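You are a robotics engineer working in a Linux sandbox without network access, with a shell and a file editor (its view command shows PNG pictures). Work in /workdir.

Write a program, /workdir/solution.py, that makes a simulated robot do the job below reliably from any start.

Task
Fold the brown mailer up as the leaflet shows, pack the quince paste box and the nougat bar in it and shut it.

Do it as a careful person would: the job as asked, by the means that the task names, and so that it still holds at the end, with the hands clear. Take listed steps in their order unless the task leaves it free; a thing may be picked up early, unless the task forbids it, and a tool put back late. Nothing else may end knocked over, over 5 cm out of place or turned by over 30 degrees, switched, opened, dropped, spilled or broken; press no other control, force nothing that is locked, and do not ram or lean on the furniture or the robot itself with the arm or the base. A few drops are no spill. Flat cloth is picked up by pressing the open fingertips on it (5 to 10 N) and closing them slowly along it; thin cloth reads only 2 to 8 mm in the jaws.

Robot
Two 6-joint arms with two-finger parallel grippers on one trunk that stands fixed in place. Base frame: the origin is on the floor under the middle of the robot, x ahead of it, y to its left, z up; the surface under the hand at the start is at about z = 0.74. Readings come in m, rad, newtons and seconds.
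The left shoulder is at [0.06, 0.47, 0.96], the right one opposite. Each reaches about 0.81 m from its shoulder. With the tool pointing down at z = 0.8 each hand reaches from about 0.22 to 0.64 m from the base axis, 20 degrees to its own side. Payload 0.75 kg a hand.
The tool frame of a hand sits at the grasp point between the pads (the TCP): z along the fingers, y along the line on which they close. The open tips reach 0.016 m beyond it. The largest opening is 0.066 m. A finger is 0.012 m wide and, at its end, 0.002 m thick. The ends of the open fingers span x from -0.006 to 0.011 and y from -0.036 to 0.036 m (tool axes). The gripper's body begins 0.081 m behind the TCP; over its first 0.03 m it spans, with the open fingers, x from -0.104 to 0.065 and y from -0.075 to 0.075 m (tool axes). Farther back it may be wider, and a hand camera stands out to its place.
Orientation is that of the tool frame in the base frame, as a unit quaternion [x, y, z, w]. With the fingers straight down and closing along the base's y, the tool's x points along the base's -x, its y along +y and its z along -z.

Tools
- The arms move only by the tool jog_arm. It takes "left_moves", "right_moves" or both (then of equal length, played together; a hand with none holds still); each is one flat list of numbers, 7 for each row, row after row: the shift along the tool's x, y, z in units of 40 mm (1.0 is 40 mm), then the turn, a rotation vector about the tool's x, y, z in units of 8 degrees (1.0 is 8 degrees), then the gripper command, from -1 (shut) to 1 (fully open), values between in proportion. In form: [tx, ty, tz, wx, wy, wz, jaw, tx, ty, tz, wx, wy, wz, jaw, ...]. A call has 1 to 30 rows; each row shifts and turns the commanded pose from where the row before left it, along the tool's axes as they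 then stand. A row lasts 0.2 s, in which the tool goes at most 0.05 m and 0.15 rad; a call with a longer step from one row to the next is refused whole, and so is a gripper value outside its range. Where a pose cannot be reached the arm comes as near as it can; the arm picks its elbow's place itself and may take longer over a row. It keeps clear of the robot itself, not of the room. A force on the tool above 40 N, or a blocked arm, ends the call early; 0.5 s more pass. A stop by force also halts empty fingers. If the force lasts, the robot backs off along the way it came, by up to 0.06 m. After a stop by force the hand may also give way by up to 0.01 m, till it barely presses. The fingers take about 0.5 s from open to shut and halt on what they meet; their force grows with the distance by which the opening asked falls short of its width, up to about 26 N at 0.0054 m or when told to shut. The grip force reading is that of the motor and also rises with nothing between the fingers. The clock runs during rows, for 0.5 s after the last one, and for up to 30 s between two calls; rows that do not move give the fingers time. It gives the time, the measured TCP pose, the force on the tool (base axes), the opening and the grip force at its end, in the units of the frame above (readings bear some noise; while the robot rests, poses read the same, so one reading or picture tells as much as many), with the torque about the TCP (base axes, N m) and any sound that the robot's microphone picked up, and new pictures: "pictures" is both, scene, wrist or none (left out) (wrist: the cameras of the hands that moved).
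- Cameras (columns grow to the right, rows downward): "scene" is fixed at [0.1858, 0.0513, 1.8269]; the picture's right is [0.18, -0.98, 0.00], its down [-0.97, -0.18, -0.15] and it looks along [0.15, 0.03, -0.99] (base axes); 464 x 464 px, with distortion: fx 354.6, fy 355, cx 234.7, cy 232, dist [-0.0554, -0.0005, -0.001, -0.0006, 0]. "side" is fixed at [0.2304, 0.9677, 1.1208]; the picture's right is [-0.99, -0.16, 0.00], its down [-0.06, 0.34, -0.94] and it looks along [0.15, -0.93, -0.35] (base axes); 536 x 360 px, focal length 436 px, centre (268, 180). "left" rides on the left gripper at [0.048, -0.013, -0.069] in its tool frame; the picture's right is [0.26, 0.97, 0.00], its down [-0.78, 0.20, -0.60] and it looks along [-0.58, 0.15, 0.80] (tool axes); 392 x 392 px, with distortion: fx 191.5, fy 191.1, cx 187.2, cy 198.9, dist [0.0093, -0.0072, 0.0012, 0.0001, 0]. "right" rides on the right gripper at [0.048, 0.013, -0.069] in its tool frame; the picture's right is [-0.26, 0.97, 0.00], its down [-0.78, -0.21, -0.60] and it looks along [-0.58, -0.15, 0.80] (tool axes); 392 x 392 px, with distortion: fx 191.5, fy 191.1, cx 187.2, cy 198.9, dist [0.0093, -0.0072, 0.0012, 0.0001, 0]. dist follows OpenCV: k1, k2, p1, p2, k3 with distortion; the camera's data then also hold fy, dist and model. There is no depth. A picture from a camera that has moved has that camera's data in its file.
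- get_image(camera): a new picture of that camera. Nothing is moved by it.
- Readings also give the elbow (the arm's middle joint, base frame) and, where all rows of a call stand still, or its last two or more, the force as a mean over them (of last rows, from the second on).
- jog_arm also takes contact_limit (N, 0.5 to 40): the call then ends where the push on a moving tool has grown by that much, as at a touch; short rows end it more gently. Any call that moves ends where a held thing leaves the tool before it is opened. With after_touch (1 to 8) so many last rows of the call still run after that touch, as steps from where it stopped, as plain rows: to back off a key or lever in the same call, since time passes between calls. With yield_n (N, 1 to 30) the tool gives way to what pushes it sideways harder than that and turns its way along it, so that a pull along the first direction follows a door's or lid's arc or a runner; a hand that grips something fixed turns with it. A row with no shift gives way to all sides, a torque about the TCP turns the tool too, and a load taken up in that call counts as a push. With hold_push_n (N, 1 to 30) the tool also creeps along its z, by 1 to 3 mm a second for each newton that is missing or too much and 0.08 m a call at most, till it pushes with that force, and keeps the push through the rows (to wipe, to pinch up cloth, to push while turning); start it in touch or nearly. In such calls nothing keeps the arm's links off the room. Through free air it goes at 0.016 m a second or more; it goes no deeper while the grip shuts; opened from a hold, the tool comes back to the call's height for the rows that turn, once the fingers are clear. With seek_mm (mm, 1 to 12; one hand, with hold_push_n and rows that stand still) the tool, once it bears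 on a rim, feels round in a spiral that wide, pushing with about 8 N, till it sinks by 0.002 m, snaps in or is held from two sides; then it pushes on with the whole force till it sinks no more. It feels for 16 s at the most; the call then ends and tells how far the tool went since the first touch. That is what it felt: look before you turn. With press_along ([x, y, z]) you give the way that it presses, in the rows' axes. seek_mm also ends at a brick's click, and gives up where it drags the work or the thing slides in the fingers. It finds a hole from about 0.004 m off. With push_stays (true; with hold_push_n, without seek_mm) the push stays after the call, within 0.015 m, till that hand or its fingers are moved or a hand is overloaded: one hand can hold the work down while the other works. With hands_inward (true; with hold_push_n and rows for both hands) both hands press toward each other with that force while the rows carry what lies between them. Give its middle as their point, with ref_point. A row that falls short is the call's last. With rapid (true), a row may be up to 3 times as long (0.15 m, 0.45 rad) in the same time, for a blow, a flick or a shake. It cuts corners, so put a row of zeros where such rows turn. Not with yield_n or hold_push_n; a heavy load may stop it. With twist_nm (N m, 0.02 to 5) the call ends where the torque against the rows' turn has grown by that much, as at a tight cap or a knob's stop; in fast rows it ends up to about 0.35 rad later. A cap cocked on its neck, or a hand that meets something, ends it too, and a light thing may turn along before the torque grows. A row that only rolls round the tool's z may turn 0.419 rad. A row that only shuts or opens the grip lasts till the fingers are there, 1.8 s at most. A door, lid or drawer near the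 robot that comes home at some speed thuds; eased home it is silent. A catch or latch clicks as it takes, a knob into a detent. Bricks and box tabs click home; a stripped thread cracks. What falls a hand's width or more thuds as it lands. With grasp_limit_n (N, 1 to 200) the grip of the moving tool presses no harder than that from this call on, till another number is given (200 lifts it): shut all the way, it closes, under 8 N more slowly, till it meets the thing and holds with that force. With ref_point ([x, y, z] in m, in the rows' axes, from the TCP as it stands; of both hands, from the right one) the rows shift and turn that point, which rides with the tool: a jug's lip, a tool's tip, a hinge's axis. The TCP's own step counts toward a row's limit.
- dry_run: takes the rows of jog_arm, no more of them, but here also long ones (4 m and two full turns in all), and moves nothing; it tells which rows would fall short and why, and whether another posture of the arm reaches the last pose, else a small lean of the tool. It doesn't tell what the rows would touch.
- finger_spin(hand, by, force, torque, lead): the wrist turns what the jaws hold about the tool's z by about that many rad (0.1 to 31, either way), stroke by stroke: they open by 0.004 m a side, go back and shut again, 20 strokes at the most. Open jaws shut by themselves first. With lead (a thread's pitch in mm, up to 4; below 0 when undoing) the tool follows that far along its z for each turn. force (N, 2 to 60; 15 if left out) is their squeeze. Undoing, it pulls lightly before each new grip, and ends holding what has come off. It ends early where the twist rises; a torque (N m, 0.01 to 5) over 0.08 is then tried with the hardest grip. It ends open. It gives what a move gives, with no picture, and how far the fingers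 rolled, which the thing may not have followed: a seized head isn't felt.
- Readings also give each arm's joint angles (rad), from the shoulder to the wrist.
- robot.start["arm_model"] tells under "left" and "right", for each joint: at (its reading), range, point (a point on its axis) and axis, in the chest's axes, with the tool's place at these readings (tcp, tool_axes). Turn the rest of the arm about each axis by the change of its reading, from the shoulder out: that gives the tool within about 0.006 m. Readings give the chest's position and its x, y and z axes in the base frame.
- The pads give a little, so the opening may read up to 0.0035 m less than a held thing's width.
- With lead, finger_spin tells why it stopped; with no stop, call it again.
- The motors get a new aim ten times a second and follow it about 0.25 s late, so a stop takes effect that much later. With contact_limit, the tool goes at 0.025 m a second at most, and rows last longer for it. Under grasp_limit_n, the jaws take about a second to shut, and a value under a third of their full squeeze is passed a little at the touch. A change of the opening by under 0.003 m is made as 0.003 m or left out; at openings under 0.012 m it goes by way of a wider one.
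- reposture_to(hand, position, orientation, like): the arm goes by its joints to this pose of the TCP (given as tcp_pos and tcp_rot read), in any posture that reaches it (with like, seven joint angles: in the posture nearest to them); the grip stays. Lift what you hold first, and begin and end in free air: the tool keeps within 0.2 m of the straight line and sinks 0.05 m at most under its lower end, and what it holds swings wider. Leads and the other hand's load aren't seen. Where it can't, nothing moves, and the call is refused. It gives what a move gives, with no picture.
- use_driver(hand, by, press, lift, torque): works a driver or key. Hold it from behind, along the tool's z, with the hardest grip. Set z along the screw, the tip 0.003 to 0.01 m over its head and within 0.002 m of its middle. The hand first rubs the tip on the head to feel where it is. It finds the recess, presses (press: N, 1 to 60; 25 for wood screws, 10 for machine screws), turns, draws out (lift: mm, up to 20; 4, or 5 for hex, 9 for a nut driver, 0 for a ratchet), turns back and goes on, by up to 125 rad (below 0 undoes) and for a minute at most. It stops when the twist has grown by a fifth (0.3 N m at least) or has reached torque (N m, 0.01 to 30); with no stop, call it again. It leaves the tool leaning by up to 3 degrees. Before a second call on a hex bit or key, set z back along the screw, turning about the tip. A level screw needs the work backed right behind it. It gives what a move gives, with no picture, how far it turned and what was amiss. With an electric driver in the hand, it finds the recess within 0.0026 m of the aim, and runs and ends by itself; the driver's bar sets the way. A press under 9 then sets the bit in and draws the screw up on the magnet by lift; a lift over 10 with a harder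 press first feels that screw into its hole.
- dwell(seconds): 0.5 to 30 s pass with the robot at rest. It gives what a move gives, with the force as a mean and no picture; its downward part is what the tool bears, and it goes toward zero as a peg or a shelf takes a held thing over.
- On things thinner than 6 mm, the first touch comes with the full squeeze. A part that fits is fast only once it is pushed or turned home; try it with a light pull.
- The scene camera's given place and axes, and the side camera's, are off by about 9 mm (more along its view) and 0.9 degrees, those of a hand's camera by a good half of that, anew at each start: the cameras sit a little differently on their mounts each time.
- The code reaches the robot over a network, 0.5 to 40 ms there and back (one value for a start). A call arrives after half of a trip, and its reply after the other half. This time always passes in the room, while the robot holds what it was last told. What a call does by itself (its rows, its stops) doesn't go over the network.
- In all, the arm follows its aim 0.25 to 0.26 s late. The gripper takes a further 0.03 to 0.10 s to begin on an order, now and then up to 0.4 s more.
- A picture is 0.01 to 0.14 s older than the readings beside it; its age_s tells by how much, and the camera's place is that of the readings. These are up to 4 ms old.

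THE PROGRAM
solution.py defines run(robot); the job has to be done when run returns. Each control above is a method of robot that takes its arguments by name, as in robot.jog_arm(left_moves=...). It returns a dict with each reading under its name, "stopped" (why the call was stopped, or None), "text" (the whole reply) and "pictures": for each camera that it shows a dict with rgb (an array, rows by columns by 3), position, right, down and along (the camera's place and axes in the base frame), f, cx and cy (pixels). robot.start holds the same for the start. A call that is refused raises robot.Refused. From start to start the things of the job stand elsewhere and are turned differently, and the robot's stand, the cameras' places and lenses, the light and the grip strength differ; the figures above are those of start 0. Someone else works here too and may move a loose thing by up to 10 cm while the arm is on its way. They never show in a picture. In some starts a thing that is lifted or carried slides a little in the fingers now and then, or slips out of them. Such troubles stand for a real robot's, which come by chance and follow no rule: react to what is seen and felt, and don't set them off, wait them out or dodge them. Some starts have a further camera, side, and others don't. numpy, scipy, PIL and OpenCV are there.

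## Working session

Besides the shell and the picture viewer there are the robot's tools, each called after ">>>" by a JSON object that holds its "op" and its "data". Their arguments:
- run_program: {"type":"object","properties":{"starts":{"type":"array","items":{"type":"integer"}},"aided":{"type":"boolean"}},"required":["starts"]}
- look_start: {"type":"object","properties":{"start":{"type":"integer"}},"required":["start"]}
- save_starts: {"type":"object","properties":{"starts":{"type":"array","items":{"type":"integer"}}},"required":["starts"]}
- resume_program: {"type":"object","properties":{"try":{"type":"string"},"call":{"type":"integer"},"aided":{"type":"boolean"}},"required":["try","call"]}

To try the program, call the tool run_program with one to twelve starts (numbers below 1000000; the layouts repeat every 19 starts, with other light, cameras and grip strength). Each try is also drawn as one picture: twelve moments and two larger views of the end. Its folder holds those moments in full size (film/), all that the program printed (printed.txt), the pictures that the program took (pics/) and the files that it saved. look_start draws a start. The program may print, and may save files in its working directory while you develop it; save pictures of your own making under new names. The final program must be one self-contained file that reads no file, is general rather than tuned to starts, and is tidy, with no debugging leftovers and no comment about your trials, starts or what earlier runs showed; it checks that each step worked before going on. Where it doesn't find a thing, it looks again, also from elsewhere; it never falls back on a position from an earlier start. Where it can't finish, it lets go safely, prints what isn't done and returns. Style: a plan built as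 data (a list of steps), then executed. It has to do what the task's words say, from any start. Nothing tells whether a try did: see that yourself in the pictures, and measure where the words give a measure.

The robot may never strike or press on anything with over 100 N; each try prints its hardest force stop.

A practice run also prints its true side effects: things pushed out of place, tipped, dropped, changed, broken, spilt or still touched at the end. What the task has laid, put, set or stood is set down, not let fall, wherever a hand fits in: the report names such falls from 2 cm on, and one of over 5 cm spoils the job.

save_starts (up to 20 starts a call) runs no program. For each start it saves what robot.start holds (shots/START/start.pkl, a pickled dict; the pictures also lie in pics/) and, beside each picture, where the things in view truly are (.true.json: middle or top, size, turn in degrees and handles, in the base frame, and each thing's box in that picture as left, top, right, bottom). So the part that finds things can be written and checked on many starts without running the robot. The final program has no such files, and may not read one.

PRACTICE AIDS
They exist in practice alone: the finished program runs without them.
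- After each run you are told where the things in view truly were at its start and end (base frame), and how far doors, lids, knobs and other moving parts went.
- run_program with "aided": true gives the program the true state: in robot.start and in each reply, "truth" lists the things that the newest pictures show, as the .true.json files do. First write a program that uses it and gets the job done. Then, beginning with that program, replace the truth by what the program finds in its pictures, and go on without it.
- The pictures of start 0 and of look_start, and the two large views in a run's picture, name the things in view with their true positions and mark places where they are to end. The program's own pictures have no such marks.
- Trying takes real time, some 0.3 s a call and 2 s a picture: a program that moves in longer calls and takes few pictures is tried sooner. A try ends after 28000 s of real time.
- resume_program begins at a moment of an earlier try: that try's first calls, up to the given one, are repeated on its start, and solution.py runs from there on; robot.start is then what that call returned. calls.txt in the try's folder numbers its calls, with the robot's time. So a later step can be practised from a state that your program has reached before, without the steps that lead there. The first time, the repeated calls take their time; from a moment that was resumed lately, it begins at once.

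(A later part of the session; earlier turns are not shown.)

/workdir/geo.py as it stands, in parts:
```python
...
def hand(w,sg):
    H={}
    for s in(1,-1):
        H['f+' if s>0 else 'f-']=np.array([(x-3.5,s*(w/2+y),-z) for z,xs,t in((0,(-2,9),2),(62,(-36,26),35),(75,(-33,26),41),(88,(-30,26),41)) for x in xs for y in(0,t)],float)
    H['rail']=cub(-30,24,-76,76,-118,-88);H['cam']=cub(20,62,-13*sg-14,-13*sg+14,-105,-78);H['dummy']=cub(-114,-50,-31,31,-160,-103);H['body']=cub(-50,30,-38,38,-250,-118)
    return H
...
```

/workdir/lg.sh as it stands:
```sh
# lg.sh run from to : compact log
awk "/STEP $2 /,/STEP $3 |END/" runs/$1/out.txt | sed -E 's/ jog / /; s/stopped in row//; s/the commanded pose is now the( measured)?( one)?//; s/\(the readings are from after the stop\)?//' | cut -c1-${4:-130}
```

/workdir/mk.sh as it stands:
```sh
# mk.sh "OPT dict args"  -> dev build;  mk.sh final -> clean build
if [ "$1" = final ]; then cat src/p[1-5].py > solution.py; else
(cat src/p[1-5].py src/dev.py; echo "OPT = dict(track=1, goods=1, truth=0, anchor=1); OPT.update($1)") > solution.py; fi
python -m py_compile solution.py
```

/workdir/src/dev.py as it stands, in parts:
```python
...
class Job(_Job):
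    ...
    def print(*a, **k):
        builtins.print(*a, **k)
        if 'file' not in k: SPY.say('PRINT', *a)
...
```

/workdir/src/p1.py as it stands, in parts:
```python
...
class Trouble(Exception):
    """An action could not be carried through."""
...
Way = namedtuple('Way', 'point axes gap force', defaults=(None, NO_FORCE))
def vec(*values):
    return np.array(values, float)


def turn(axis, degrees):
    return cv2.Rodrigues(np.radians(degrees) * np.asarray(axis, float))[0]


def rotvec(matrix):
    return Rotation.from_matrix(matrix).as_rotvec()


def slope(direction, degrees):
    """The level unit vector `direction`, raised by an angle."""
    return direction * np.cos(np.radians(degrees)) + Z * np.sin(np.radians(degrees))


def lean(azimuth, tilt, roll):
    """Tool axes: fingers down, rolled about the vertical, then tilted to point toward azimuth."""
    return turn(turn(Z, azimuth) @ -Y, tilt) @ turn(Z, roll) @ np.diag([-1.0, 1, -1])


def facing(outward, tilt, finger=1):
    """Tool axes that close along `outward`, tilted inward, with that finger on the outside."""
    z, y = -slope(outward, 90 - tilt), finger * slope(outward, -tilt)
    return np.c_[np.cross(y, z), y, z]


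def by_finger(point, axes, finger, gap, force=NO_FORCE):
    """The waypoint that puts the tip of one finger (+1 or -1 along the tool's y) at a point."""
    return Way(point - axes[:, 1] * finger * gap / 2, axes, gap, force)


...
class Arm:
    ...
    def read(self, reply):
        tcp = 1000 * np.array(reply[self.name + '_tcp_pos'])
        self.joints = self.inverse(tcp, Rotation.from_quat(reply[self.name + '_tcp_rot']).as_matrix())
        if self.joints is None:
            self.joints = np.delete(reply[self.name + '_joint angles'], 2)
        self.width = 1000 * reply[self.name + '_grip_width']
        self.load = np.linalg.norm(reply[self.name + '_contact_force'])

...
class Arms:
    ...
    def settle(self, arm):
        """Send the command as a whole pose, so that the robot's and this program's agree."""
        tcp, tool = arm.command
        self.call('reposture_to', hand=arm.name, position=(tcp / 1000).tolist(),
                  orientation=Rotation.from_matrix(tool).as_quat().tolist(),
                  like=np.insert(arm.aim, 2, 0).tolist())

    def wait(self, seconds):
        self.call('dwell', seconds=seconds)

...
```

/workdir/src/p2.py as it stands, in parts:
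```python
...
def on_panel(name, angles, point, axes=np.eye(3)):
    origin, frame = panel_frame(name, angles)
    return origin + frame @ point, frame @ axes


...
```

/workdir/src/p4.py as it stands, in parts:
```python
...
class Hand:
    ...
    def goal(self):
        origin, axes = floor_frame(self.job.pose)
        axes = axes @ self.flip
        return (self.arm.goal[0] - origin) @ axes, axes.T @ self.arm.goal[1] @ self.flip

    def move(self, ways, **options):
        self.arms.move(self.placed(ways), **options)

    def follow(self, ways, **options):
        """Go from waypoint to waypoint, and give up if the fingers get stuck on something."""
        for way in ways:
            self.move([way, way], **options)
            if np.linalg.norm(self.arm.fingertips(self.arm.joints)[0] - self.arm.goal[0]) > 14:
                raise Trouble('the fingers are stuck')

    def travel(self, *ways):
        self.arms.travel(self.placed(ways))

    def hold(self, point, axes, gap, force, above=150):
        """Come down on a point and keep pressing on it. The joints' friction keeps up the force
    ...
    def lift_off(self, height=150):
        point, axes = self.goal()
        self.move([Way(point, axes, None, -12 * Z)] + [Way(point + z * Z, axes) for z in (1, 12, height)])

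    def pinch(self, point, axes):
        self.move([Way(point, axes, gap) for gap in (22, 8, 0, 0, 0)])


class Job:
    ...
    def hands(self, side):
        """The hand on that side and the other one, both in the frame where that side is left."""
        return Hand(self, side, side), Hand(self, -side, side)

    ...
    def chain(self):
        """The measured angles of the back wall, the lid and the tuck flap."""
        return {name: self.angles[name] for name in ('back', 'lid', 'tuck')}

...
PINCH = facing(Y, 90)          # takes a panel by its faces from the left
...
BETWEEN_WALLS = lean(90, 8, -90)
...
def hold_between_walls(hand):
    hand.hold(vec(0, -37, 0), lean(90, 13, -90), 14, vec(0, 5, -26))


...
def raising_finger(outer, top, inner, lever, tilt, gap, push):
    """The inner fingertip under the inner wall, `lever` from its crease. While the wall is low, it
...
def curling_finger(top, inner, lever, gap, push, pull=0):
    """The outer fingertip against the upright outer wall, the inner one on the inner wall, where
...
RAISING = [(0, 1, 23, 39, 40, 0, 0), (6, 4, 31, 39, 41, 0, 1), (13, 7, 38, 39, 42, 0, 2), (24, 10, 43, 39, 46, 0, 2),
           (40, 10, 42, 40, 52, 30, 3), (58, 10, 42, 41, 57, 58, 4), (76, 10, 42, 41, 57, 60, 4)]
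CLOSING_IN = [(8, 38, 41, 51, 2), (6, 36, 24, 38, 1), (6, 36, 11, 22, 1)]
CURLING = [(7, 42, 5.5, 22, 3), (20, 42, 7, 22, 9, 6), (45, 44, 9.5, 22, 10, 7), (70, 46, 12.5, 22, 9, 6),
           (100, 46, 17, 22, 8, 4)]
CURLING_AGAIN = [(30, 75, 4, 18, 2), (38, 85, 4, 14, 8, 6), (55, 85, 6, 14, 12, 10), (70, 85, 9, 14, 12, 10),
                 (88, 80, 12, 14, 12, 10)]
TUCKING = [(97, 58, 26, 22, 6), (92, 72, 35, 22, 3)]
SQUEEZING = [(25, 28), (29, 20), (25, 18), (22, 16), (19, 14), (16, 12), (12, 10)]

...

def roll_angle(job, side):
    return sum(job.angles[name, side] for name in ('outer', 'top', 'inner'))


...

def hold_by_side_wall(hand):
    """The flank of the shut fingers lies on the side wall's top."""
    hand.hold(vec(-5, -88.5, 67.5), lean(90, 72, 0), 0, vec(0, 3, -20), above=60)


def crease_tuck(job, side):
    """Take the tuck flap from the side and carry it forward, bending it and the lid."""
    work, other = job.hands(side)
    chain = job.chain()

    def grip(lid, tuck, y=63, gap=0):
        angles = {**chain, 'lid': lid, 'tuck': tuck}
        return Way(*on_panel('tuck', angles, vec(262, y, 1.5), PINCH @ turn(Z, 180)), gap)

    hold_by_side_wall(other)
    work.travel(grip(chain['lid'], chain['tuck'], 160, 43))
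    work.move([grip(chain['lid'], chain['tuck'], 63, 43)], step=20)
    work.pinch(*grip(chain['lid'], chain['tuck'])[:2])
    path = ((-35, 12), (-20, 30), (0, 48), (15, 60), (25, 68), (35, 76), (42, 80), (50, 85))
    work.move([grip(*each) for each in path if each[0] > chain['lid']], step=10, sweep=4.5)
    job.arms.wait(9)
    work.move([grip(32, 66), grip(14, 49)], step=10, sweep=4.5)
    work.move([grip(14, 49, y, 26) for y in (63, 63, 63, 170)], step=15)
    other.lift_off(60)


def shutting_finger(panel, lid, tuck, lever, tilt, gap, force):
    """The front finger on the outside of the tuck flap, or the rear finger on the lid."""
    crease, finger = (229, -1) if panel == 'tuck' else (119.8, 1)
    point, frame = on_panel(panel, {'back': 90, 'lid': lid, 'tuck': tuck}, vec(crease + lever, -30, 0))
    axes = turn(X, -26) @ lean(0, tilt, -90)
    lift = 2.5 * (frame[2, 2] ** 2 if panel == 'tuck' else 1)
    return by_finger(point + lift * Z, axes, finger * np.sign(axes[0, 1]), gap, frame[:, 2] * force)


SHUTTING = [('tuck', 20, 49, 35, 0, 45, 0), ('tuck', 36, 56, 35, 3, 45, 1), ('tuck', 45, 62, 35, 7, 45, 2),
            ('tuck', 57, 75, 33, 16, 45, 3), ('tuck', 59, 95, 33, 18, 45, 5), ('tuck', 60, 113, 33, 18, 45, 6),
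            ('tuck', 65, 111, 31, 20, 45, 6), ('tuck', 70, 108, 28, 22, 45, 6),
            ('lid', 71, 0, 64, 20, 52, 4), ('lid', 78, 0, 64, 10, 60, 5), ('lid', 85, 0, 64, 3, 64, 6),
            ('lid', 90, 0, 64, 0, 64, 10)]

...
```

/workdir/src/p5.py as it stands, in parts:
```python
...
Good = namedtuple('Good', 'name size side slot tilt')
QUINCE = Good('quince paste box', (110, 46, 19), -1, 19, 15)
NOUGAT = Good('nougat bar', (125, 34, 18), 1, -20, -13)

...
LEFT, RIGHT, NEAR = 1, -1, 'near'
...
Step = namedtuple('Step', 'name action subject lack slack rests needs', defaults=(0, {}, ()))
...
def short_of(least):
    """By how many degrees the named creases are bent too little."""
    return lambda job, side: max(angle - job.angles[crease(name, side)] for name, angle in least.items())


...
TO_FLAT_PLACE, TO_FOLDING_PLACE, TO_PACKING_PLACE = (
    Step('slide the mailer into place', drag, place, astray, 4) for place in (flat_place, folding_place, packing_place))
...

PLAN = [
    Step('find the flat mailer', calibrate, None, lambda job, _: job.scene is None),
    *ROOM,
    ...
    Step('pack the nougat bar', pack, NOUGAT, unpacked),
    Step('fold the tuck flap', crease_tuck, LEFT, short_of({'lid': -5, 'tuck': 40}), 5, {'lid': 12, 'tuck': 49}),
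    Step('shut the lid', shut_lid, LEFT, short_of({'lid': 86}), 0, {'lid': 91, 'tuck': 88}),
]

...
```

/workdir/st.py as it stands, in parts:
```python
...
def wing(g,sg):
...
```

```bash
cd /workdir; sh lg.sh 051_start14 8 9 120 | grep -v " rep " | tail -42 | head -32
```

```text
  398 827s L[0,240,9] e[-0.0,0.7,1.1] F7 w0 | 
  399 829s L[1,214,3] e[1.1,-0.2,-0.3] F5 w0 | 
  400 831s L[1,204,28] e[1.5,-1.4,1.6] F4 w0 | oL=5 tL=3 iL=32
  401 833s L[1,189,48] e[0.6,-1.2,1.3] F4 w0 | oL=11 tL=7 iL=41
  402 834s L[1,166,70] e[0.6,-2.1,2.6] F5 w0 | oL=22 tL=10 iL=48
  403 836s L[-1,155,74] e[-0.5,-1.6,0.2] F2 w30 | oL=39
  404 837s L[-1,131,75] e[-1.3,-2.1,0.1] F7 w58 | oL=57
  405 839s L[-1,101,75] e[-1.4,-1.5,-1.2] F7 w61 | oL=75 feL=87
  406 841s L[-2,80,78] e[-1.5,-0.6,-0.9] F9 w51 | beL=90 oL=90 tL=6 iL=39 feL=90
  407 842s L[1,86,72] e[0.6,-0.5,0.4] F4 w40 | beL=99 iL=37 feL=94
  408 843s L[1,90,70] e[1.2,-0.2,1.1] F4 w26 | beL=96
  409 844s L[1,92,69] e[1.2,-0.1,1.5] F6 w20 | feL=92
  410 845s L[1,89,66] e[0.7,-0.6,0.1] F11 w24 | beL=103 tL=17 iL=46 feL=96
  411 847s L[0,85,61] e[0.1,-0.7,0.4] F6 w29 | tL=37 iL=52
  412 848s L[0,83,50] e[-0.4,-0.4,-0.4] F3 w29 | beL=92 tL=72 feL=90
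  413 850s L[-2,85,39] e[-2.1,0.3,-4.7] F6 w23 | beL=89 tL=95 iL=56
  414 859s dwe | 
  415 861s L[-2,84,37] e[-2.1,-0.5,-0.3] F2 w24 STOP  3 (left hand): the held thing left the tool;   | 
  416 862s L[-1,85,36] e[-1.5,0.1,-1.5] F10 w22 R[1,-38,4] e[1.2,-1.3,2.0] F29 w14 | tL=98 iL=60
  417 863s L[-1,84,33] e[-1.3,-1.0,3.0] F17 w20 | iL=63
  418 864s L[-1,83,27] e[-1.2,0.1,-1.3] F8 w26 | iL=60
  419 865s L[-1,81,19] e[-1.4,0.8,-2.2] F5 w29 | 
  420 866s L[-1,82,19] e[-1.4,-0.7,0.1] F5 w25 | iL=63
  421 867s L[-1,82,19] e[-1.4,-2.1,2.4] F9 w24 | 
  422 868s L[-1,82,19] e[-1.3,-3.7,4.6] F13 w24 | iL=65
  423 869s L[-1,82,19] e[-1.3,-4.6,6.7] F14 w23 | tL=92 iL=72
  424 870s L[-1,85,18] e[-1.1,-3.5,8.2] F22 w16 | tL=73 iL=98
  425 872s L[-1,89,18] e[-0.5,-0.9,7.6] F11 w8 | tL=69 iL=111
  426 872s L[0,89,17] e[-0.4,-0.7,8.0] F28 w8 | tL=77 iL=104
  427 873s L[0,89,17] e[-0.4,-0.7,7.6] F32 w8 HEARD click, click | tL=80 iL=100
  428 874s L[0,89,16] e[-0.3,-0.7,7.4] F17 w8 | F=87
  429 877s L[1,92,117] e[0.9,3.4,-2.7] F4 w34 dP[2, 1, 0] | 
```

```bash
cd /workdir; sh lg.sh 053_start14 14 99 120 | grep -v " rep " | head -120
```

```text
STEP 14 fold the tuck flap call 717 t=1427
  718 1431s R[-4,-89,125] e[0.9,-1.0,-2.2] F2 w0 | 
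  719 1432s R[-5,-88,80] e[0.1,0.0,0.6] F7 w0 | 
  720 1433s R[-6,-89,66] e[-0.6,-0.2,-3.6] F17 w0 | 
  721 1440s L[167,160,153] e[-0.5,0.1,-0.6] F2 w43 | 
  722 1441s L[169,63,152] e[1.3,-0.3,-0.9] F7 w43 | 
  723 1443s L[170,62,153] e[2.6,-1.1,-0.2] F7 w2 | 
  724 1450s L[-6,62,181] e[44.8,-1.0,69.5] F8 w2 | L=13 T=59
  725 1453s L[-55,62,110] e[-3.4,-0.6,-0.9] F3 w2 | L=48 T=85
  726 1463s dwe | 
  727 1467s L[-1,62,186] e[-1.0,-0.8,0.9] F5 w2 | L=12 T=51
  728 1470s L[-1,169,187] e[-0.7,-1.4,1.7] F7 w26 | 
  729 1471s R[-5,-87,130] e[-0.2,1.2,0.7] F7 w0 | 
  730 1476s L[51,214,215] e[0.9,-0.7,0.1] F7 w66 R[48,-215,216] e[-2.0,-0.0,1.3] F3 w66 | 
TRUE [358.  24.   1.] F=90 B=91 L=12 T=49 feL=90 beL=90 wL=91 oL=90 tL=90 iL=90 feR=90 beR=90 wR=91 oR=90 tR=90 iR=89
STEP 15 shut the lid call 735 t=1478
  736 1482s R[-7,-90,125] e[-1.8,-1.2,-2.1] F3 w0 | 
  737 1482s R[-6,-88,79] e[-0.7,0.4,-0.9] F6 w0 | 
  738 1484s R[-6,-88,66] e[-0.8,0.8,-3.8] F16 w0 | 
  739 1486s L[37,159,227] e[1.9,-0.8,-1.7] F7 w45 | 
  740 1488s L[44,-28,218] e[-1.0,1.6,-1.4] F10 w45 | 
  741 1489s L[44,-30,198] e[-0.8,-0.3,-0.9] F3 w45 | 
  742 1491s L[11,-32,186] e[1.1,-2.1,2.5] F11 w45 | L=18
  743 1493s L[-20,-31,159] e[0.6,-1.1,2.4] F9 w45 | L=34 T=56
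  744 1494s L[-33,-30,140] e[-0.8,-0.9,2.2] F9 w45 | L=44 T=61
  745 1496s L[-41,-29,110] e[-1.9,-1.3,-0.4] F5 w46 | L=57 T=76
  746 1497s L[-34,-29,99] e[-2.7,-1.8,0.7] F7 w46 | L=63 T=89
  747 1498s L[-24,-28,97] e[-1.4,-1.3,4.1] F19 w46 dP[7, -1, -3] | B=87 F=91 T=96
  748 1499s L[-23,-28,93] e[1.7,-1.2,5.9] F11 w46 dP[10, -2, -4] | L=68 T=93
  749 1500s L[-26,-28,88] e[2.0,-1.6,6.5] F15 w46 dP[10, -2, -4] | L=71 T=91
  750 1501s L[-31,-30,75] e[-3.3,4.1,-7.0] F11 w53 dP[10, -2, -4] | L=80 T=74
  751 1502s L[-37,-30,72] e[-2.0,2.6,-5.8] F8 w60 dP[10, -2, -4] | B=91 L=82 T=52
  752 1503s L[-39,-28,70] e[-0.1,2.6,-3.4] F10 w64 dP[10, -2, -4] | L=86 T=49
  753 1503s L[-39,-27,71] e[0.7,2.6,2.0] F18 w64 dP[10, -2, -4] | T=42
  754 1516s dwe dP[10, -2, -4] | T=37
  755 1520s L[-39,69,170] e[0.9,-0.5,1.7] F7 w64 dP[10, -2, -4] | L=52 T=46
  756 1522s R[-7,-89,129] e[-1.8,-0.6,-0.5] F6 w0 dP[10, -2, -4] | 
  757 1525s L[51,215,217] e[1.0,0.1,2.0] F3 w64 R[52,-213,218] e[2.5,1.7,2.7] F6 w66 dP[10, -2, -4] | 
TRUE [368.  22.  -3.] F=91 B=91 L=52 T=46 feL=90 beL=90 wL=91 oL=90 tL=90 iL=90 feR=90 beR=90 wR=91 oR=90 tR=91 iR=88
  763 1530s R[-5,-89,126] e[0.3,-0.2,-1.1] F3 w0 | 
  764 1531s R[-4,-88,79] e[1.0,0.8,-0.7] F7 w0 | 
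  765 1533s R[-6,-88,66] e[-0.7,0.7,-3.6] F17 w0 | 
  766 1534s L[-42,161,176] e[0.9,0.6,-0.9] F6 w45 | 
  767 1536s L[-36,-28,166] e[-3.0,1.9,-1.2] F7 w45 | 
  768 1537s L[-35,-30,147] e[-1.6,-0.4,0.0] F4 w45 | 
  769 1539s L[-39,-28,113] e[-0.3,-0.3,2.6] F6 w45 | L=62 T=60
  770 1540s L[-33,-27,98] e[-1.4,-0.4,-1.2] F6 w46 | B=89 L=68 T=86
  771 1541s L[-23,-27,94] e[-0.9,0.3,0.7] F18 w46 dP[8, -2, -3] | B=86 L=72 T=88
  772 1542s L[-23,-26,88] e[2.0,0.5,1.2] F6 w46 dP[11, -3, -5] | L=76 T=84 tR=93 iR=87
  773 1543s L[-25,-25,84] e[3.0,0.9,2.4] F11 w46 dP[11, -3, -5] | L=79 T=80
  774 1544s L[-31,-30,74] e[-2.8,3.7,-7.3] F9 w52 dP[11, -3, -5] | L=82 T=68
  775 1545s L[-37,-30,71] e[-2.0,2.5,-6.4] F7 w60 dP[11, -3, -5] | B=90 L=84 T=52
  776 1546s L[-39,-28,70] e[0.5,2.6,-2.7] F12 w64 dP[11, -3, -5] | L=87 T=47
  777 1547s L[-39,-28,71] e[0.9,2.2,2.1] F20 w64 dP[11, -3, -5] | T=40
  778 1560s dwe dP[12, -3, -5] | T=36
  779 1563s L[-39,69,170] e[0.8,-0.6,0.8] F7 w64 dP[12, -3, -5] | L=52 T=47
  780 1565s R[-6,-88,131] e[-0.8,0.6,1.3] F7 w0 dP[12, -3, -5] | 
  781 1568s L[51,214,215] e[0.7,-1.3,-0.3] F7 w64 R[51,-214,217] e[0.9,1.3,1.8] F8 w66 dP[12, -3, -5] | 
TRUE [380.  19.  -8.] F=91 B=91 L=52 T=47 feL=90 beL=90 wL=91 oL=90 tL=90 iL=90 feR=90 beR=90 wR=91 oR=90 tR=92 iR=87
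  787 1574s R[-4,-90,126] e[1.2,-1.3,-1.8] F3 w0 | 
  788 1574s R[-5,-89,80] e[0.3,-0.9,0.6] F5 w0 | 
  789 1576s R[-6,-90,65] e[-0.7,-1.4,-4.0] F19 w0 | 
  790 1577s L[-43,161,179] e[0.2,1.0,2.2] F6 w45 | 
  791 1579s L[-34,-30,166] e[-0.4,0.1,-0.3] F9 w45 | 
  792 1580s L[-35,-30,146] e[-1.3,-0.5,-0.8] F3 w45 | 
  793 1583s L[-40,-27,111] e[-0.7,-0.2,1.1] F7 w45 | L=63 T=60
  794 1584s L[-34,-28,96] e[-2.2,-1.0,-2.5] F5 w46 | B=88 L=70 T=82
  795 1585s L[-24,-29,93] e[-1.7,-1.8,0.2] F20 w46 dP[5, -2, -1] | B=85 L=74 T=86
  796 1586s L[-26,-28,88] e[-0.6,-1.6,1.0] F6 w46 dP[6, -2, -1] | L=78 T=82
  797 1586s L[-28,-28,83] e[-0.5,-1.4,1.4] F15 w46 dP[6, -2, -1] | L=80 T=77
  798 1588s L[-33,-32,74] e[-5.0,2.3,-7.9] F10 w52 dP[6, -2, -1] | B=89 T=70
  799 1589s L[-38,-31,72] e[-3.0,1.7,-5.4] F6 w60 dP[6, -2, -1] | B=91 L=82 T=52
  800 1590s L[-39,-29,70] e[-0.4,1.7,-3.0] F9 w64 dP[6, -2, -1] | L=86 T=49
  801 1591s L[-39,-28,70] e[0.2,1.5,1.7] F20 w64 dP[6, -2, -1] | T=41
  802 1604s dwe dP[6, -2, -1] | T=36
  803 1608s L[-40,70,170] e[-0.0,0.5,0.9] F9 w64 dP[6, -2, -1] | L=52 T=47
  804 1609s R[-7,-89,126] e[-1.7,-0.0,-3.8] F8 w0 dP[-5, -26, 1] | tR=82 iR=97
  805 1613s L[50,215,216] e[0.5,-0.3,1.2] F7 w64 R[50,-216,213] e[-0.2,-1.2,-2.1] F8 w66 dP[96, -183, 34] | 
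TRUE [ 477. -164.   26.] F=91 B=91 L=50 T=47 feL=90 beL=90 wL=91 oL=90 tL=90 iL=90 feR=90 beR=90 wR=90 oR=90 tR=82 iR=97
  811 1618s R[-8,-88,124] e[-2.5,0.0,-3.0] F10 w0 dP[4, -25, 3] | 
  812 1619s R[-6,-90,79] e[-1.3,-1.8,-0.2] F10 w0 dP[-2, -6, 3] | 
  813 1621s R[-5,-91,67] e[-0.4,-2.3,-2.8] F23 w0 dP[-3, -3, 3] | 
  814 1624s L[-41,159,180] e[-0.2,-1.0,-0.7] F8 w46 dP[-3, -3, 3] | 
PRINT shut the lid: the left hand cannot reach its place
  815 1626s L[-40,165,193] e[0.8,0.3,2.7] F10 w60 dP[-3, -3, 3] | 
  816 1627s L[-39,165,193] e[1.1,1.0,3.1] F9 w60 dP[-3, -3, 3] | 
  817 1629s L[-40,164,194] e[0.5,-0.5,3.7] F4 w66 dP[-3, -3, 3] | 
  818 1630s L[-40,164,194] e[0.4,-0.4,3.5] F4 w66 dP[-3, -3, 3] | 
PRINT Stopped: the right hand cannot reach its place. Not done: shut the lid
END 818 1629.8 5.722464783
```

```bash
cd /workdir; sh lg.sh 053_start14 11 14 150 | grep -v " rep " | cut -c1-135; cat fake.py | head -80
```

```text
STEP 11 fold a wing in call 635 t=1270
  636 1273s L[-6,20,149] e[-1.0,0.3,-1.0] F9 w0 | 
  637 1275s L[-6,20,12] e[-0.8,0.4,0.0] F4 w0 | 
  638 1276s L[-6,21,4] e[-0.9,0.8,1.7] F30 w0 | 
  639 1277s L[-6,21,4] e[-0.9,0.7,1.6] F30 w0 | 
  640 1280s R[122,-184,136] e[-0.4,-0.6,-0.9] F9 w43 | 
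  641 1282s R[101,-107,103] e[-0.3,-0.6,-1.3] F10 w43 | 
  642 1284s R[102,-106,103] e[0.6,0.2,-1.2] F9 w2 | 
  643 1289s R[89,-79,121] e[-0.2,1.8,0.2] F9 w2 | wR=91
  644 1296s dwe | 
  645 1299s R[91,-95,118] e[-0.6,1.0,0.4] F7 w2 | wR=55
  646 1301s R[85,-129,173] e[0.3,0.4,1.0] F9 w23 | wR=52
  647 1303s R[97,-161,111] e[-0.6,-0.7,-1.5] F7 w31 | 
  648 1310s R[91,-51,118] e[-7.9,-20.8,6.8] F8 w42 | L=-48 wR=132
  649 1313s R[96,-27,111] e[-3.5,3.5,0.2] F2 w26 STOP  14 (right hand): the held thing left the tool; the commanded pose is now th dP[0
  650 1314s L[-6,19,4] e[-0.8,-1.1,2.0] F25 w0 R[96,-27,111] e[-3.2,3.2,0.1] F6 w26 dP[0, -2, 0] | 
  651 1325s dwe dP[0, -3, 0] | 
  652 1328s R[87,-175,123] e[-1.4,-0.1,-2.3] F9 w64 dP[0, -3, 0] | wR=91
  653 1330s L[-5,21,150] e[0.1,0.8,-2.4] F4 w0 dP[0, -3, 0] | 
  654 1334s L[50,216,212] e[0.1,0.5,-2.8] F7 w66 R[50,-215,214] e[0.4,0.4,-1.5] F7 w64 dP[0, -3, 0] | 
TRUE [375.   6.   4.] F=90 B=90 L=-54 feL=90 beL=90 wL=92 oL=90 tL=90 iL=90 feR=90 beR=90 wR=91 oR=90 tR=90 iR=89
STEP 12 pack the quince paste box call 659 t=1336
NEED slide the mailer into place call 659
  660 1340s L[-6,0,149] e[-1.0,-0.1,-1.0] F13 w66 | 
  661 1342s L[-5,-2,12] e[-0.4,-2.1,-0.3] F4 w66 | 
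  662 1343s L[-5,-1,3] e[-0.5,-1.3,1.5] F27 w66 | 
  663 1344s L[-6,-1,3] e[-0.6,-1.2,1.5] F26 w66 | 
  664 1346s L[-21,19,3] e[-2.9,3.5,1.3] F10 w66 dP[-16, 18, -3] | 
  665 1348s L[-5,1,152] e[0.6,0.2,-0.2] F4 w66 dP[-3, 3, -1] | 
  666 1352s L[50,213,216] e[0.3,-1.7,0.6] F8 w66 R[51,-215,217] e[0.7,-0.4,1.8] F6 w64 dP[-3, 3, -1] | 
TRUE [359.  23.   1.] F=90 B=90 L=-52 feL=90 beL=90 wL=91 oL=90 tL=90 iL=90 feR=90 beR=90 wR=91 oR=90 tR=90 iR=89
  672 1358s R[-61,-540,200] e[-1.0,0.6,-0.0] F5 w64 | 
GOOD qui (array([ 308., -459.,  749.]), 47.0) None
  674 1361s R[-58,-482,138] e[1.4,-0.7,-1.2] F3 w64 | 
GOOD qui (array([ 308., -459.,  749.]), 47.0) None
  676 1362s R[-59,-482,59] e[0.0,-0.8,-0.3] F3 w64 | 
GOOD qui (array([ 308., -459.,  749.]), 47.0) None
  678 1363s R[-60,-482,54] e[-0.2,-0.5,-0.1] F3 w64 | 
  679 1364s R[-60,-482,9] e[-0.9,-0.5,-0.4] F3 w64 | 
  680 1367s R[-60,-481,8] e[-1.1,0.2,-1.3] F8 w46 | 
  681 1369s R[-60,-482,109] e[-0.1,-0.7,-1.0] F6 w46 | 
  682 1375s R[-3,-1,102] e[-0.3,-0.9,-1.9] F11 w46 | 
  683 1377s R[18,0,20] e[-1.0,0.2,-1.9] F11 w46 | 
  684 1379s R[19,2,20] e[0.2,2.1,-1.8] F5 w52 | 
  685 1380s R[-7,1,121] e[-0.4,1.0,2.7] F4 w52 | 
  686 1386s R[17,-60,203] e[-0.6,0.1,3.1] F9 w66 | 
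GOOD qui (array([379.,  23., 752.]), 90.0) None
  688 1390s L[50,214,215] e[0.2,-0.8,-0.1] F4 w66 R[51,-214,216] e[1.1,1.2,1.0] F6 w66 | 
TRUE [359.  23.   1.] F=90 B=90 L=-52 feL=90 beL=90 wL=91 oL=90 tL=90 iL=90 feR=90 beR=90 wR=91 oR=90 tR=90 iR=89
STEP 13 pack the nougat bar call 693 t=1392
  694 1395s L[2,357,200] e[-0.2,1.5,-0.3] F6 w66 | 
GOOD nou (array([355., 318., 749.]), 179.0) None
  696 1397s L[1,295,139] e[0.1,-0.3,0.1] F6 w66 | 
GOOD nou (array([355., 318., 749.]), 179.0) None
  698 1398s L[0,295,59] e[-0.9,-0.1,-0.2] F3 w66 | 
GOOD nou (array([405., 279., 749.]), 178.0) None
  700 1400s L[52,255,59] e[1.5,0.3,-0.3] F7 w66 | 
GOOD nou (array([405., 279., 749.]), 178.0) None
  702 1401s L[52,254,55] e[1.9,-0.9,1.0] F3 w66 | 
  703 1402s L[50,255,9] e[-0.3,-0.1,-0.4] F3 w66 | 
  704 1405s L[48,255,7] e[-2.0,-0.5,-2.3] F8 w34 | 
  705 1407s L[51,254,110] e[1.0,-1.2,-0.4] F6 w34 | 
  706 1412s L[-2,1,102] e[-0.9,1.3,-1.5] F13 w34 | 
  707 1414s L[-17,0,29] e[2.9,-0.2,8.1] F17 w34 | 
  708 1416s L[-17,-1,27] e[3.0,-0.7,6.0] F13 w40 | 
  709 1418s L[4,2,114] e[1.0,1.5,-4.3] F5 w40 | 
  710 1421s L[-17,59,201] e[2.1,-1.1,1.4] F9 w66 | 
GOOD nou (array([335.,  25., 760.]), 92.0) None
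  712 1426s L[51,216,217] e[0.8,0.5,1.6] F6 w66 R[51,-216,220] e[0.5,-0.8,4.6] F2 w66 | 
TRUE [358.  24.   1.] F=90 B=90 L=-52 feL=90 beL=90 wL=91 oL=90 tL=90 iL=90 feR=90 beR=90 wR=91 oR=90 tR=90 iR=89
STEP 14 fold the tuck flap call 717 t=1427
"""kinematic stand-in: checks reach and clearance of the travels"""
import sys,pickle,geo
exec(''.join(open(f'/workdir/src/p{i}.py').read() for i in range(1,6)).replace('print(','say('))
GN={k:(k if isinstance(k,str) else {'front ear':'fear','back ear':'bear'}.get(k[0],k[0])+'LR'[k[1]<0]) for k in PANELS}
def say(*a): print('   !!',*a)
class R:
    Refused=KeyError;start=pickle.load(open('/workdir/shots/7/start.pkl','rb'))
class FA(Arms):
    def __init__(s,r): Arms.__init__(s,r);s.t=0;s.seg=[];s.trav=0;s.calls=0
    def call(s,*a,**k): s.t+=k.get('seconds',1)
    def travel(s,w): s.trav=1;Arms.travel(s,w);s.trav=0
    def view(s,a): return None
    def move(s,ways,step=30,sweep=7.5,**k):
        P={}
        for a,w in ways.items():
            qs=[];cf=a.command_for;a.command_for=lambda q,f,t:(qs.append(q),cf(q,f,t))[1]
            try: n=len(a.rows(a.stages(w,step,sweep)))
            finally: del a.command_for
            P[a]=qs;a.joints=a.aim
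            if k.get('grasp_limit_n')==20: a.width=J.last.size[1]
        n=max(map(len,P.values()));s.t+=.2*n+.5;s.calls+=1;s.heard='click'
        for i in range(n): s.seg.append((s.trav,J.pose.copy(),{a:(P[a][min(i,len(P[a])-1)] if a in P else a.aim,a.gap,a in P) for a in s.arm.values()}))
def audit(name,A0,A1,lim=10):
    w={};reach=0;mar=9;seg=J.arms.seg;J.arms.seg=[]
    for i,(trav,pose,Q) in enumerate(seg):
        H={};o,M=floor_frame(pose)
        for a,(q,gap,mv) in Q.items():
            p,Rr=a.fingertips(q);H[a.name[0]]=(geo.solid((p,Rr,gap/33-1),a.side),mv)
            reach=max(reach,np.linalg.norm(a.chain(q)[0][4]-a.shoulder));mar=min(mar,(q-a.LIMITS[0]).min(),(a.LIMITS[1]-q).min(),q[4])
        if i%2: continue
        W={'deck':geo.cub(-200,180,-700,700,773,834),'leaf':np.array([(594+d+t,y,740+d) for d in(0,230) for y in(-300,300) for t in(0,99)],float)}
        if trav:
            A={GN[k]:v for k,v in (A0 if i<len(seg)*.45 else A1).items()};W.update({k:geo.slab(k,A)@M.T+o for k in geo.P});W['goods']=geo.cub(200,520,-700,700,700,759)
        for h,(S,mv) in H.items():
            if mv:
                for k,v in S.items():
                    for n,b in W.items():
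                        d=geo.dist(v,b)
                        if d<w.get(h+k+'/'+n,(lim,))[0]: w[h+k+'/'+n]=(round(d),round(i/len(seg),2))
        d=min((geo.dist(a,b),k+'|'+n) for k,a in H['l'][0].items() for n,b in H['r'][0].items())
        if d[0]<w.get('hands',(15,))[0]: w['hands']=(round(d[0]),d[1],round(i/len(seg),2))
    if w or reach>585 or mar<.15 or V: print(f'{name:32s} t={J.arms.t:.0f} reach {reach:.0f} margin {np.degrees(mar):.0f}',*[f'{k}{v}'.replace(' ','') for k,v in sorted(w.items(),key=lambda x:x[1][0])[:5]])
V=len(sys.argv)>5
J=Job(R());J.arms=FA(R());x0,y0=float(sys.argv[1]),float(sys.argv[2])
G={QUINCE:Place(vec(x0+40,y0-370,749.5),100,QUINCE.size),NOUGAT:Place(vec(x0+40,y0+400,749),-40,NOUGAT.size)}
def meas(arm,g):
    J.last=G[g]
    if abs(arm.goal[0][1]-J.pose[1])<80 and arm.goal[0][2]>900: return Place(vec(*J.pose[:2],752),90,g.size)
    if np.linalg.norm(arm.goal[0][:2]-G[g].middle[:2])>90 and getattr(J,'took',0)==g: G[g]=G[g]._replace(middle=vec(*arm.goal[0][:2],749))
    if arm.goal[0][2]<800: J.took=g
    return G[g]
J.measure=meas
YAW=float(sys.argv[3]);DP=vec(*eval(sys.argv[4]))
def look(e):
    if J.pending[0].startswith('slide'): J.pose=vec(*(J.pose[:2]+DP),YAW)
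    J.park();J.angles={**J.angles,**e}
J.look=look
J.pose=TABLE_MIDDLE;J.park();J.pose=vec(330,np.clip(y0/2,-50,50),0)
for x,y,z,*att in SURVEY:
    ways={}
    for side in(1,-1):
        way=Way(vec(x,y,z),lean(*att),OPEN);h=Hand(J,side,side);a=vec(50,240,150);ways.update(h.placed([Way(a,h.goal()[1]),Way(a,way.axes),way,way]))
    J.arms.travel(ways)
J.pose=vec(x0,y0,YAW);J.park();J.scene=1;audit('survey',J.angles,J.angles,45)
def wrap(st):
    def act(j,sub):
        A0=dict(j.angles);st.action(j,sub);j.pending=(st.name,A0)
        if st.action is fold_ears: j.angles.update(front=83,back=82)
    return st._replace(action=act,needs=[wrap(n) for n in st.needs])
_look=look
def look2(e): _look(e);audit(*J.pending,J.angles)
J.look=look2
for st in PLAN[1:]: carry_out(J,wrap(st))
print(J.arms.t,J.arms.calls)
```

```bash
cd /workdir; cp -r src src_bak053; python - <<'EOF'
import re
s=open('src/p4.py').read()
def rep(a,b):
    global s
    assert s.count(a)==1,(s.count(a),a)
    s=s.replace(a,b)
rep('''        """Go from waypoint to waypoint, and give up if the fingers get stuck on something."""
        for way in ways:
            self.move([way, way], **options)
''','''        """Go from waypoint to waypoint with the jaws in step with the arm, which is slower than
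        they are. Give up if the fingers get stuck on something."""
        for way in ways:
            (point, axes), gap = self.goal(), self.arm.gap
            count, spin = max(1, int(abs(way.gap - gap) / 4)), rotvec(axes.T @ way.axes)
            parts = [Way(point + (way.point - point) * part, axes @ cv2.Rodrigues(spin * part)[0],
                         gap + (way.gap - gap) * (part - 1 / count), way.force)
                     for part in np.arange(1, count + 1) / count]
            self.move((parts if count > 1 else [way]) + [way], **options)
''')
rep('''(76, 10, 42, 41, 57, 60, 4)]
CLOSING_IN = [(8, 38, 41, 51, 2), (6, 36, 24, 38, 1), (6, 36, 11, 22, 1)]''','''(76, 10, 42, 41, 57, 60, 4)]
CLOSING_IN = [(8, 38, 41, 60, 2), (6, 36, 24, 44, 1), (6, 36, 11, 26, 1)]''')
a=s.index('SQUEEZING = ['); b=s.index('def roll_angle')
s=s[:a]+'''

def squeeze_roll(hand):
    """Squeeze the inner wall upright, then push it down till its tabs click. The tabs drag on the
    floor on their way to the slots, so the hand rises as it shuts."""
    def astride(gap, z, up=0):
        return by_finger(vec(0, 95, z), facing(Y, max(0, gap - 16) / 3), 1, gap, up * Z)

    down = lean(0, 0, 0)
    for _ in range(3):
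        hand.follow([astride(25, 28), astride(29, 18)], step=5)
        hand.move([astride(gap, 25 - gap / 4, 5) for gap in (25, 25, 21, 21, 17, 17, 13, 13)]
                  + [Way(vec(0, 90, 23), down, 0, 5 * Z)] * 5)
        if hand.arm.width < 12:
            break
        hand.move([astride(28, 22)] * 3)
        hand.follow([astride(42, 40)], step=5)
    else:
        raise Trouble('the inner wall does not come upright')
    for force in (0, 10, 17, 23, 29, 34):
        if 'click' not in hand.arms.heard and hand.arm.load < 31:
            hand.move([Way(vec(0, 90, 12), down, 0, -force * Z)] * 2, step=6)
    hand.move([Way(vec(0, 90, 15), down, 0)] * 2)
    hand.move([Way(vec(0, 89, 18), down, 33)] * 3 + [Way(vec(0, 89, 120), down)], step=15)


def roll_side_wall(job, side):
    """Raise the outer wall, roll the inner wall over the ears and squeeze the two together. Then
    press on the roll to seat it."""
    work, other = job.hands(side)
    hold_between_walls(other)
    job.arms.heard = ''
    if roll_angle(job, side) < 230:
        start, creased = raising_finger(*RAISING[0]), job.angles['inner', side] > 52
        work.travel(start._replace(point=start.point + vec(0, 35, 80)))
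        work.move([start._replace(point=start.point + vec(0, 25, 4))])
        work.follow([raising_finger(*each) for each in RAISING], step=6, sweep=4)
        work.follow([curling_finger(*each) for each in CLOSING_IN + (CURLING_AGAIN if creased else CURLING)],
                    step=6, sweep=4)
        job.arms.wait(10)
        work.follow([curling_finger(*each) for each in TUCKING], step=6, sweep=4)
    else:
        work.travel(by_finger(vec(0, 100, 120), lean(0, 0, 0), 1, 40))
        work.move([by_finger(vec(0, 100, 28), lean(0, 0, 0), 1, 40)], step=15)
    squeeze_roll(work)
    other.lift_off()
    other.travel(Way(vec(0, -200, 200), BETWEEN_WALLS))
    across = lean(0, 0, 90)
    work.travel(Way(vec(0, 88, 120), across, 60))
    job.arms.settle(work.arm)
    work.move([Way(vec(0, 88, 75), across)], step=15)
    work.move([Way(vec(0, 88, 66), across, 60, -force * Z) for force in (0, 8, 16, 24, 24, 24, 10, 0)], step=4)
    work.move([Way(vec(0, 88, 150), across)])
    if 'click' in job.arms.heard:
        job.latched.add(side)


'''+s[b:]
a=s.index('def hold_by_side_wall')
s=s[:a]+'''def hold_by_side_wall(hand):
    """The edges of the open fingers lie across the side wall's top, clear of the lid's wing."""
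    hand.hold(vec(-5, -89, 69.7), lean(90, 72, 90), 40, vec(0, 3, -20), above=60)


def crease_tuck(job, side):
    """Take the tuck flap from the side, bend it as far as the wing allows and carry the lid forward."""
    work, other = job.hands(side)
    back, lid, tuck = job.chain().values()

    def grip(lid, tuck, y=63, gap=0):
        angles = {'back': back, 'lid': lid, 'tuck': tuck}
        return Way(*on_panel('tuck', angles, vec(266, y, 1.5), PINCH @ turn(Z, 180)), gap)

    hold_by_side_wall(other)
    work.travel(grip(lid, tuck, 160, 33))
    work.move([grip(lid, tuck, 63, 33)], step=20)
    work.pinch(*grip(lid, tuck)[:2])
    work.move([grip(*each) for each in np.linspace((lid, tuck), (10, 108), 9)], step=10, sweep=4.5)
    job.arms.wait(10)
    work.move([grip(*each) for each in np.linspace((10, 108), (46, 84), 4)], step=10, sweep=4.5)
    job.arms.wait(6)
    work.move([grip(30, 73), grip(12, 64)], step=10, sweep=4.5)
    work.move([grip(12, 64, y, 22) for y in (63, 63, 63, 170)], step=15)
    other.lift_off(60)


def shutting_axes(tilt):
    """The hand closes from front to back, and leans to its own side."""
    return turn(-Y, tilt) @ turn(X, -26) @ lean(0, 0, -90)


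def on_shutting_lid(panel, lid, tuck, x):
    return on_panel(panel, {'back': 90, 'lid': lid, 'tuck': tuck}, vec(x, -30, 0))


def astride_tuck(lid, tuck, push, gap=45):
    """The front finger on the tuck flap, with the hand tilted so that the rear finger meets the lid."""
    point, frame = on_shutting_lid('tuck', lid, tuck, 263)
    crease, top = on_shutting_lid('lid', lid, tuck, 229)
    tilt = max(0, lid - np.degrees(np.arccos(min(1, ((point - crease) @ top[:, 2] + 1) / gap))))
    axes = shutting_axes(tilt)
    return by_finger(point + 2.6 * slope(-X, 90 - tilt), axes, -np.sign(axes[0, 1]), gap, push * frame[:, 2])


def pressing_lid(lid, tilt, gap, push):
    """The rear finger on the lid."""
    (point, frame), axes = on_shutting_lid('lid', lid, 0, 184), shutting_axes(tilt)
    return by_finger(point + 2.6 * Z, axes, np.sign(axes[0, 1]), gap, push * frame[:, 2])


STEERING = [(22, 68, 1), (32, 77, 2), (39, 90, 4), (44, 104, 5), (48, 114, 6), (55, 115, 6), (61, 114, 6),
            (66, 111, 6), (70, 108, 6)]
PRESSING = [(71, 20, 52, 4), (78, 10, 60, 5), (85, 3, 64, 6), (90, 0, 64, 10)]


def shut_lid(job, side):
    """The fingers, astride the crease, steer the tuck flap in behind the front wall. The rear one
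    then presses the lid down."""
    work, other = job.hands(side)
    lid, tuck = min(job.angles['lid'], 55), min(job.angles['tuck'], 75)
    hold_by_side_wall(other)
    start = astride_tuck(lid - 7, tuck - 4, 0)
    work.travel(start._replace(point=start.point + vec(-10, 190, 30)))
    work.move([start._replace(point=start.point + 20 * Z)])
    work.follow([start] + [astride_tuck(*each) for each in STEERING if each[0] > lid - 7 or each[1] > 85]
                + [pressing_lid(*each) for each in PRESSING], step=6, sweep=3.5)
    job.arms.wait(12)
    point, axes = work.goal()
    work.move([Way(point + shift, axes) for shift in (0 * Z, 30 * Z, vec(0, 100, 100))], step=10)
    other.lift_off(60)


'''
open('src/p4.py','w').write(s)
s=open('src/p5.py').read()
rep("-1, 19, 15)","-1, 22, 15)"); rep("1, -20, -13)","1, -26, -13)")
rep("""    Step('fold the tuck flap', crease_tuck, LEFT, short_of({'lid': -5, 'tuck': 40}), 5, {'lid': 12, 'tuck': 49}),
    Step('shut the lid', shut_lid, LEFT, short_of({'lid': 86}), 0, {'lid': 91, 'tuck': 88}),
""","""    TUCK_CREASED,
    Step('shut the lid', shut_lid, LEFT, short_of({'lid': 86}), 0, {'lid': 91, 'tuck': 88},
         [TO_PACKING_PLACE, TUCK_CREASED]),
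""".replace('TO_PACKING_PLACE, TUCK','TUCK'))
rep("""
PLAN = [""","""TUCK_CREASED = Step('fold the tuck flap', crease_tuck, LEFT, short_of({'lid': -8, 'tuck': 56}), 8,
                    {'lid': 8, 'tuck': 64})

PLAN = [""")
open('src/p5.py','w').write(s)
EOF
cat > t3.py <<'EOF'
exec(''.join(open(f'/workdir/src/p{i}.py').read() for i in range(1,6)))
np.set_printoptions(precision=1,suppress=True)
for e in [(5,60,0)]+STEERING:
    w=astride_tuck(*e); y=w.axes[:,1]*np.sign(w.axes[0,1]); r=w.point+y*22.5-2.6*-w.axes[:,2]
    c,top=on_shutting_lid('lid',e[0],e[1],229)
    print(e,w.point,np.degrees(np.arctan2(y[2],y[0])).round(),'rear off lid',(-(r-c)@top[:,2]).round(1),'from crease',((r-c)@top[:,0]).round())
for e in PRESSING: print(e,pressing_lid(*e).point)
for e in CLOSING_IN+CURLING+TUCKING:
    w=curling_finger(*e); print(e,w.point+w.axes[:,1]*w.gap/2,w.point-w.axes[:,1]*w.gap/2)
EOF
python t3.py; python fake.py 330 0 3 4,-2
```

```text
(5, 60, 0) [ 39.3 -30.  191.9] -0.0 rear off lid 14.7 from crease 15.0
(22, 68, 1) [  4.1 -30.  170.1] -0.0 rear off lid 9.4 from crease -2.0
(32, 77, 2) [-11.5 -30.  150.4] -0.0 rear off lid 4.0 from crease -15.0
(39, 90, 4) [-17.3 -30.  133.3] 3.0 rear off lid 1.2 from crease -25.0
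(44, 104, 5) [-16.6 -30.  120.6] 7.0 rear off lid 1.2 from crease -34.0
(48, 114, 6) [-14.6 -30.  111.5] 7.0 rear off lid 1.2 from crease -42.0
(55, 115, 6) [-19.1 -30.  102.2] 14.0 rear off lid 1.2 from crease -42.0
(61, 114, 6) [-23.3 -30.   94.3] 20.0 rear off lid 1.2 from crease -42.0
(66, 111, 6) [-27.6 -30.   87.7] 27.0 rear off lid 1.2 from crease -39.0
(70, 108, 6) [-31.  -30.   82.2] 32.0 rear off lid 1.2 from crease -37.0
(71, 20, 52, 4) [-28.1 -30.   80.8]
(78, 10, 60, 5) [-35.5 -30.   77. ]
(85, 3, 64, 6) [-39.3 -30.   72.8]
(90, 0, 64, 10) [-39.7 -30.   68.9]
(8, 38, 41, 60, 2) [ 0.  95.  49.7] [  0.   63.7 100.9]
(6, 36, 24, 44, 1) [ 0.  95.  49.9] [ 0.  77.4 90.2]
(6, 36, 11, 26, 1) [ 0.  95.  56.1] [ 0.  86.1 80.5]
(7, 42, 5.5, 22, 3) [ 0.  95.  54.9] [ 0.  89.1 76.1]
(20, 42, 7, 22, 9, 6) [ 0.  95.  55.9] [ 0.  85.3 75.6]
(45, 44, 9.5, 22, 10, 7) [ 0.  95.  56.2] [ 0.  78.7 71. ]
(70, 46, 12.5, 22, 9, 6) [ 0.  95.  54.2] [ 0.  74.7 62.7]
(100, 46, 17, 22, 8, 4) [ 0.  95.  39.8] [ 0.  75.6 50. ]
(97, 58, 26, 22, 6) [ 0.  95.  34.5] [ 0.  73.9 40.7]
(92, 72, 35, 22, 3) [ 0.  95.  21.6] [ 0.  75.1 31. ]
survey                           t=74 reach 556 margin 20 lf+/goods(38,0.54) rf-/goods(38,0.54) ldummy/leaf(41,0.5) rdummy/leaf(41,0.5) ldummy/deck(43,0.42)
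lift the back wall               t=166 reach 548 margin 16 rf-/lid(-27,0.47) rf-/tuck(-19,0.46) rrail/tuck(-19,0.46) rf+/lid(-9,0.46) rf-/wingR(-1,0.46)
fold the ears in                 t=378 reach 527 margin 13 lrail/deck(9,0.32)
   !! roll a side wall in: the inner wall does not come upright
raise a side wall                t=616 reach 518 margin 24 hands(9,'rail|cam',0.75)
   !! roll a side wall in: the inner wall does not come upright
raise a side wall                t=675 reach 518 margin 24 hands(6,'rail|cam',0.32)
   !! roll a side wall in: the inner wall does not come upright
raise a side wall                t=735 reach 518 margin 24 hands(6,'rail|cam',0.32)
   !! roll a side wall in: the inner wall does not come upright
raise a side wall                t=794 reach 518 margin 24 hands(6,'rail|cam',0.32)Traceback (most recent call last):
  File "/workdir/fake.py", line 73, in <module>
    for st in PLAN[1:]: carry_out(J,wrap(st))
                        ~~~~~~~~~^^^^^^^^^^^^
  File "<string>", line 1383, in carry_out
Trouble: 4 attempts to roll a side wall in have failed
```

```bash
cd /workdir; sed -i 's/(66, 111, 6), (70, 108, 6)\]/(66, 111, 6), (69, 108, 6)]/' src/p4.py; sed -i 's/P\[a\]=qs;a.joints=a.aim/P[a]=qs;a.joints=a.aim;a.width=max(a.gap,2)/' fake.py; python fake.py 330 0 3 4,-2 | tail -n +4; sh mk.sh "track=0,goods=0,truth=1,resume=('053_start14',14)"
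```

```text
roll a side wall in              t=605 reach 519 margin 24 hands(7,'rail|cam',0.73)
roll a side wall in              t=728 reach 518 margin 25 hands(8,'cam|rail',0.73)
slide the mailer into place      t=866 reach 590 margin 10
   !! pack the quince paste box: the quince paste box has slipped out of the fingers
   !! pack the quince paste box: the quince paste box has slipped out of the fingers
   !! pack the quince paste box: the quince paste box has slipped out of the fingers
   !! pack the quince paste box: the quince paste box has slipped out of the fingersTraceback (most recent call last):
  File "/workdir/fake.py", line 73, in <module>
    for st in PLAN[1:]: carry_out(J,wrap(st))
                        ~~~~~~~~~^^^^^^^^^^^^
  File "<string>", line 1383, in carry_out
Trouble: 4 attempts to pack the quince paste box have failed
```

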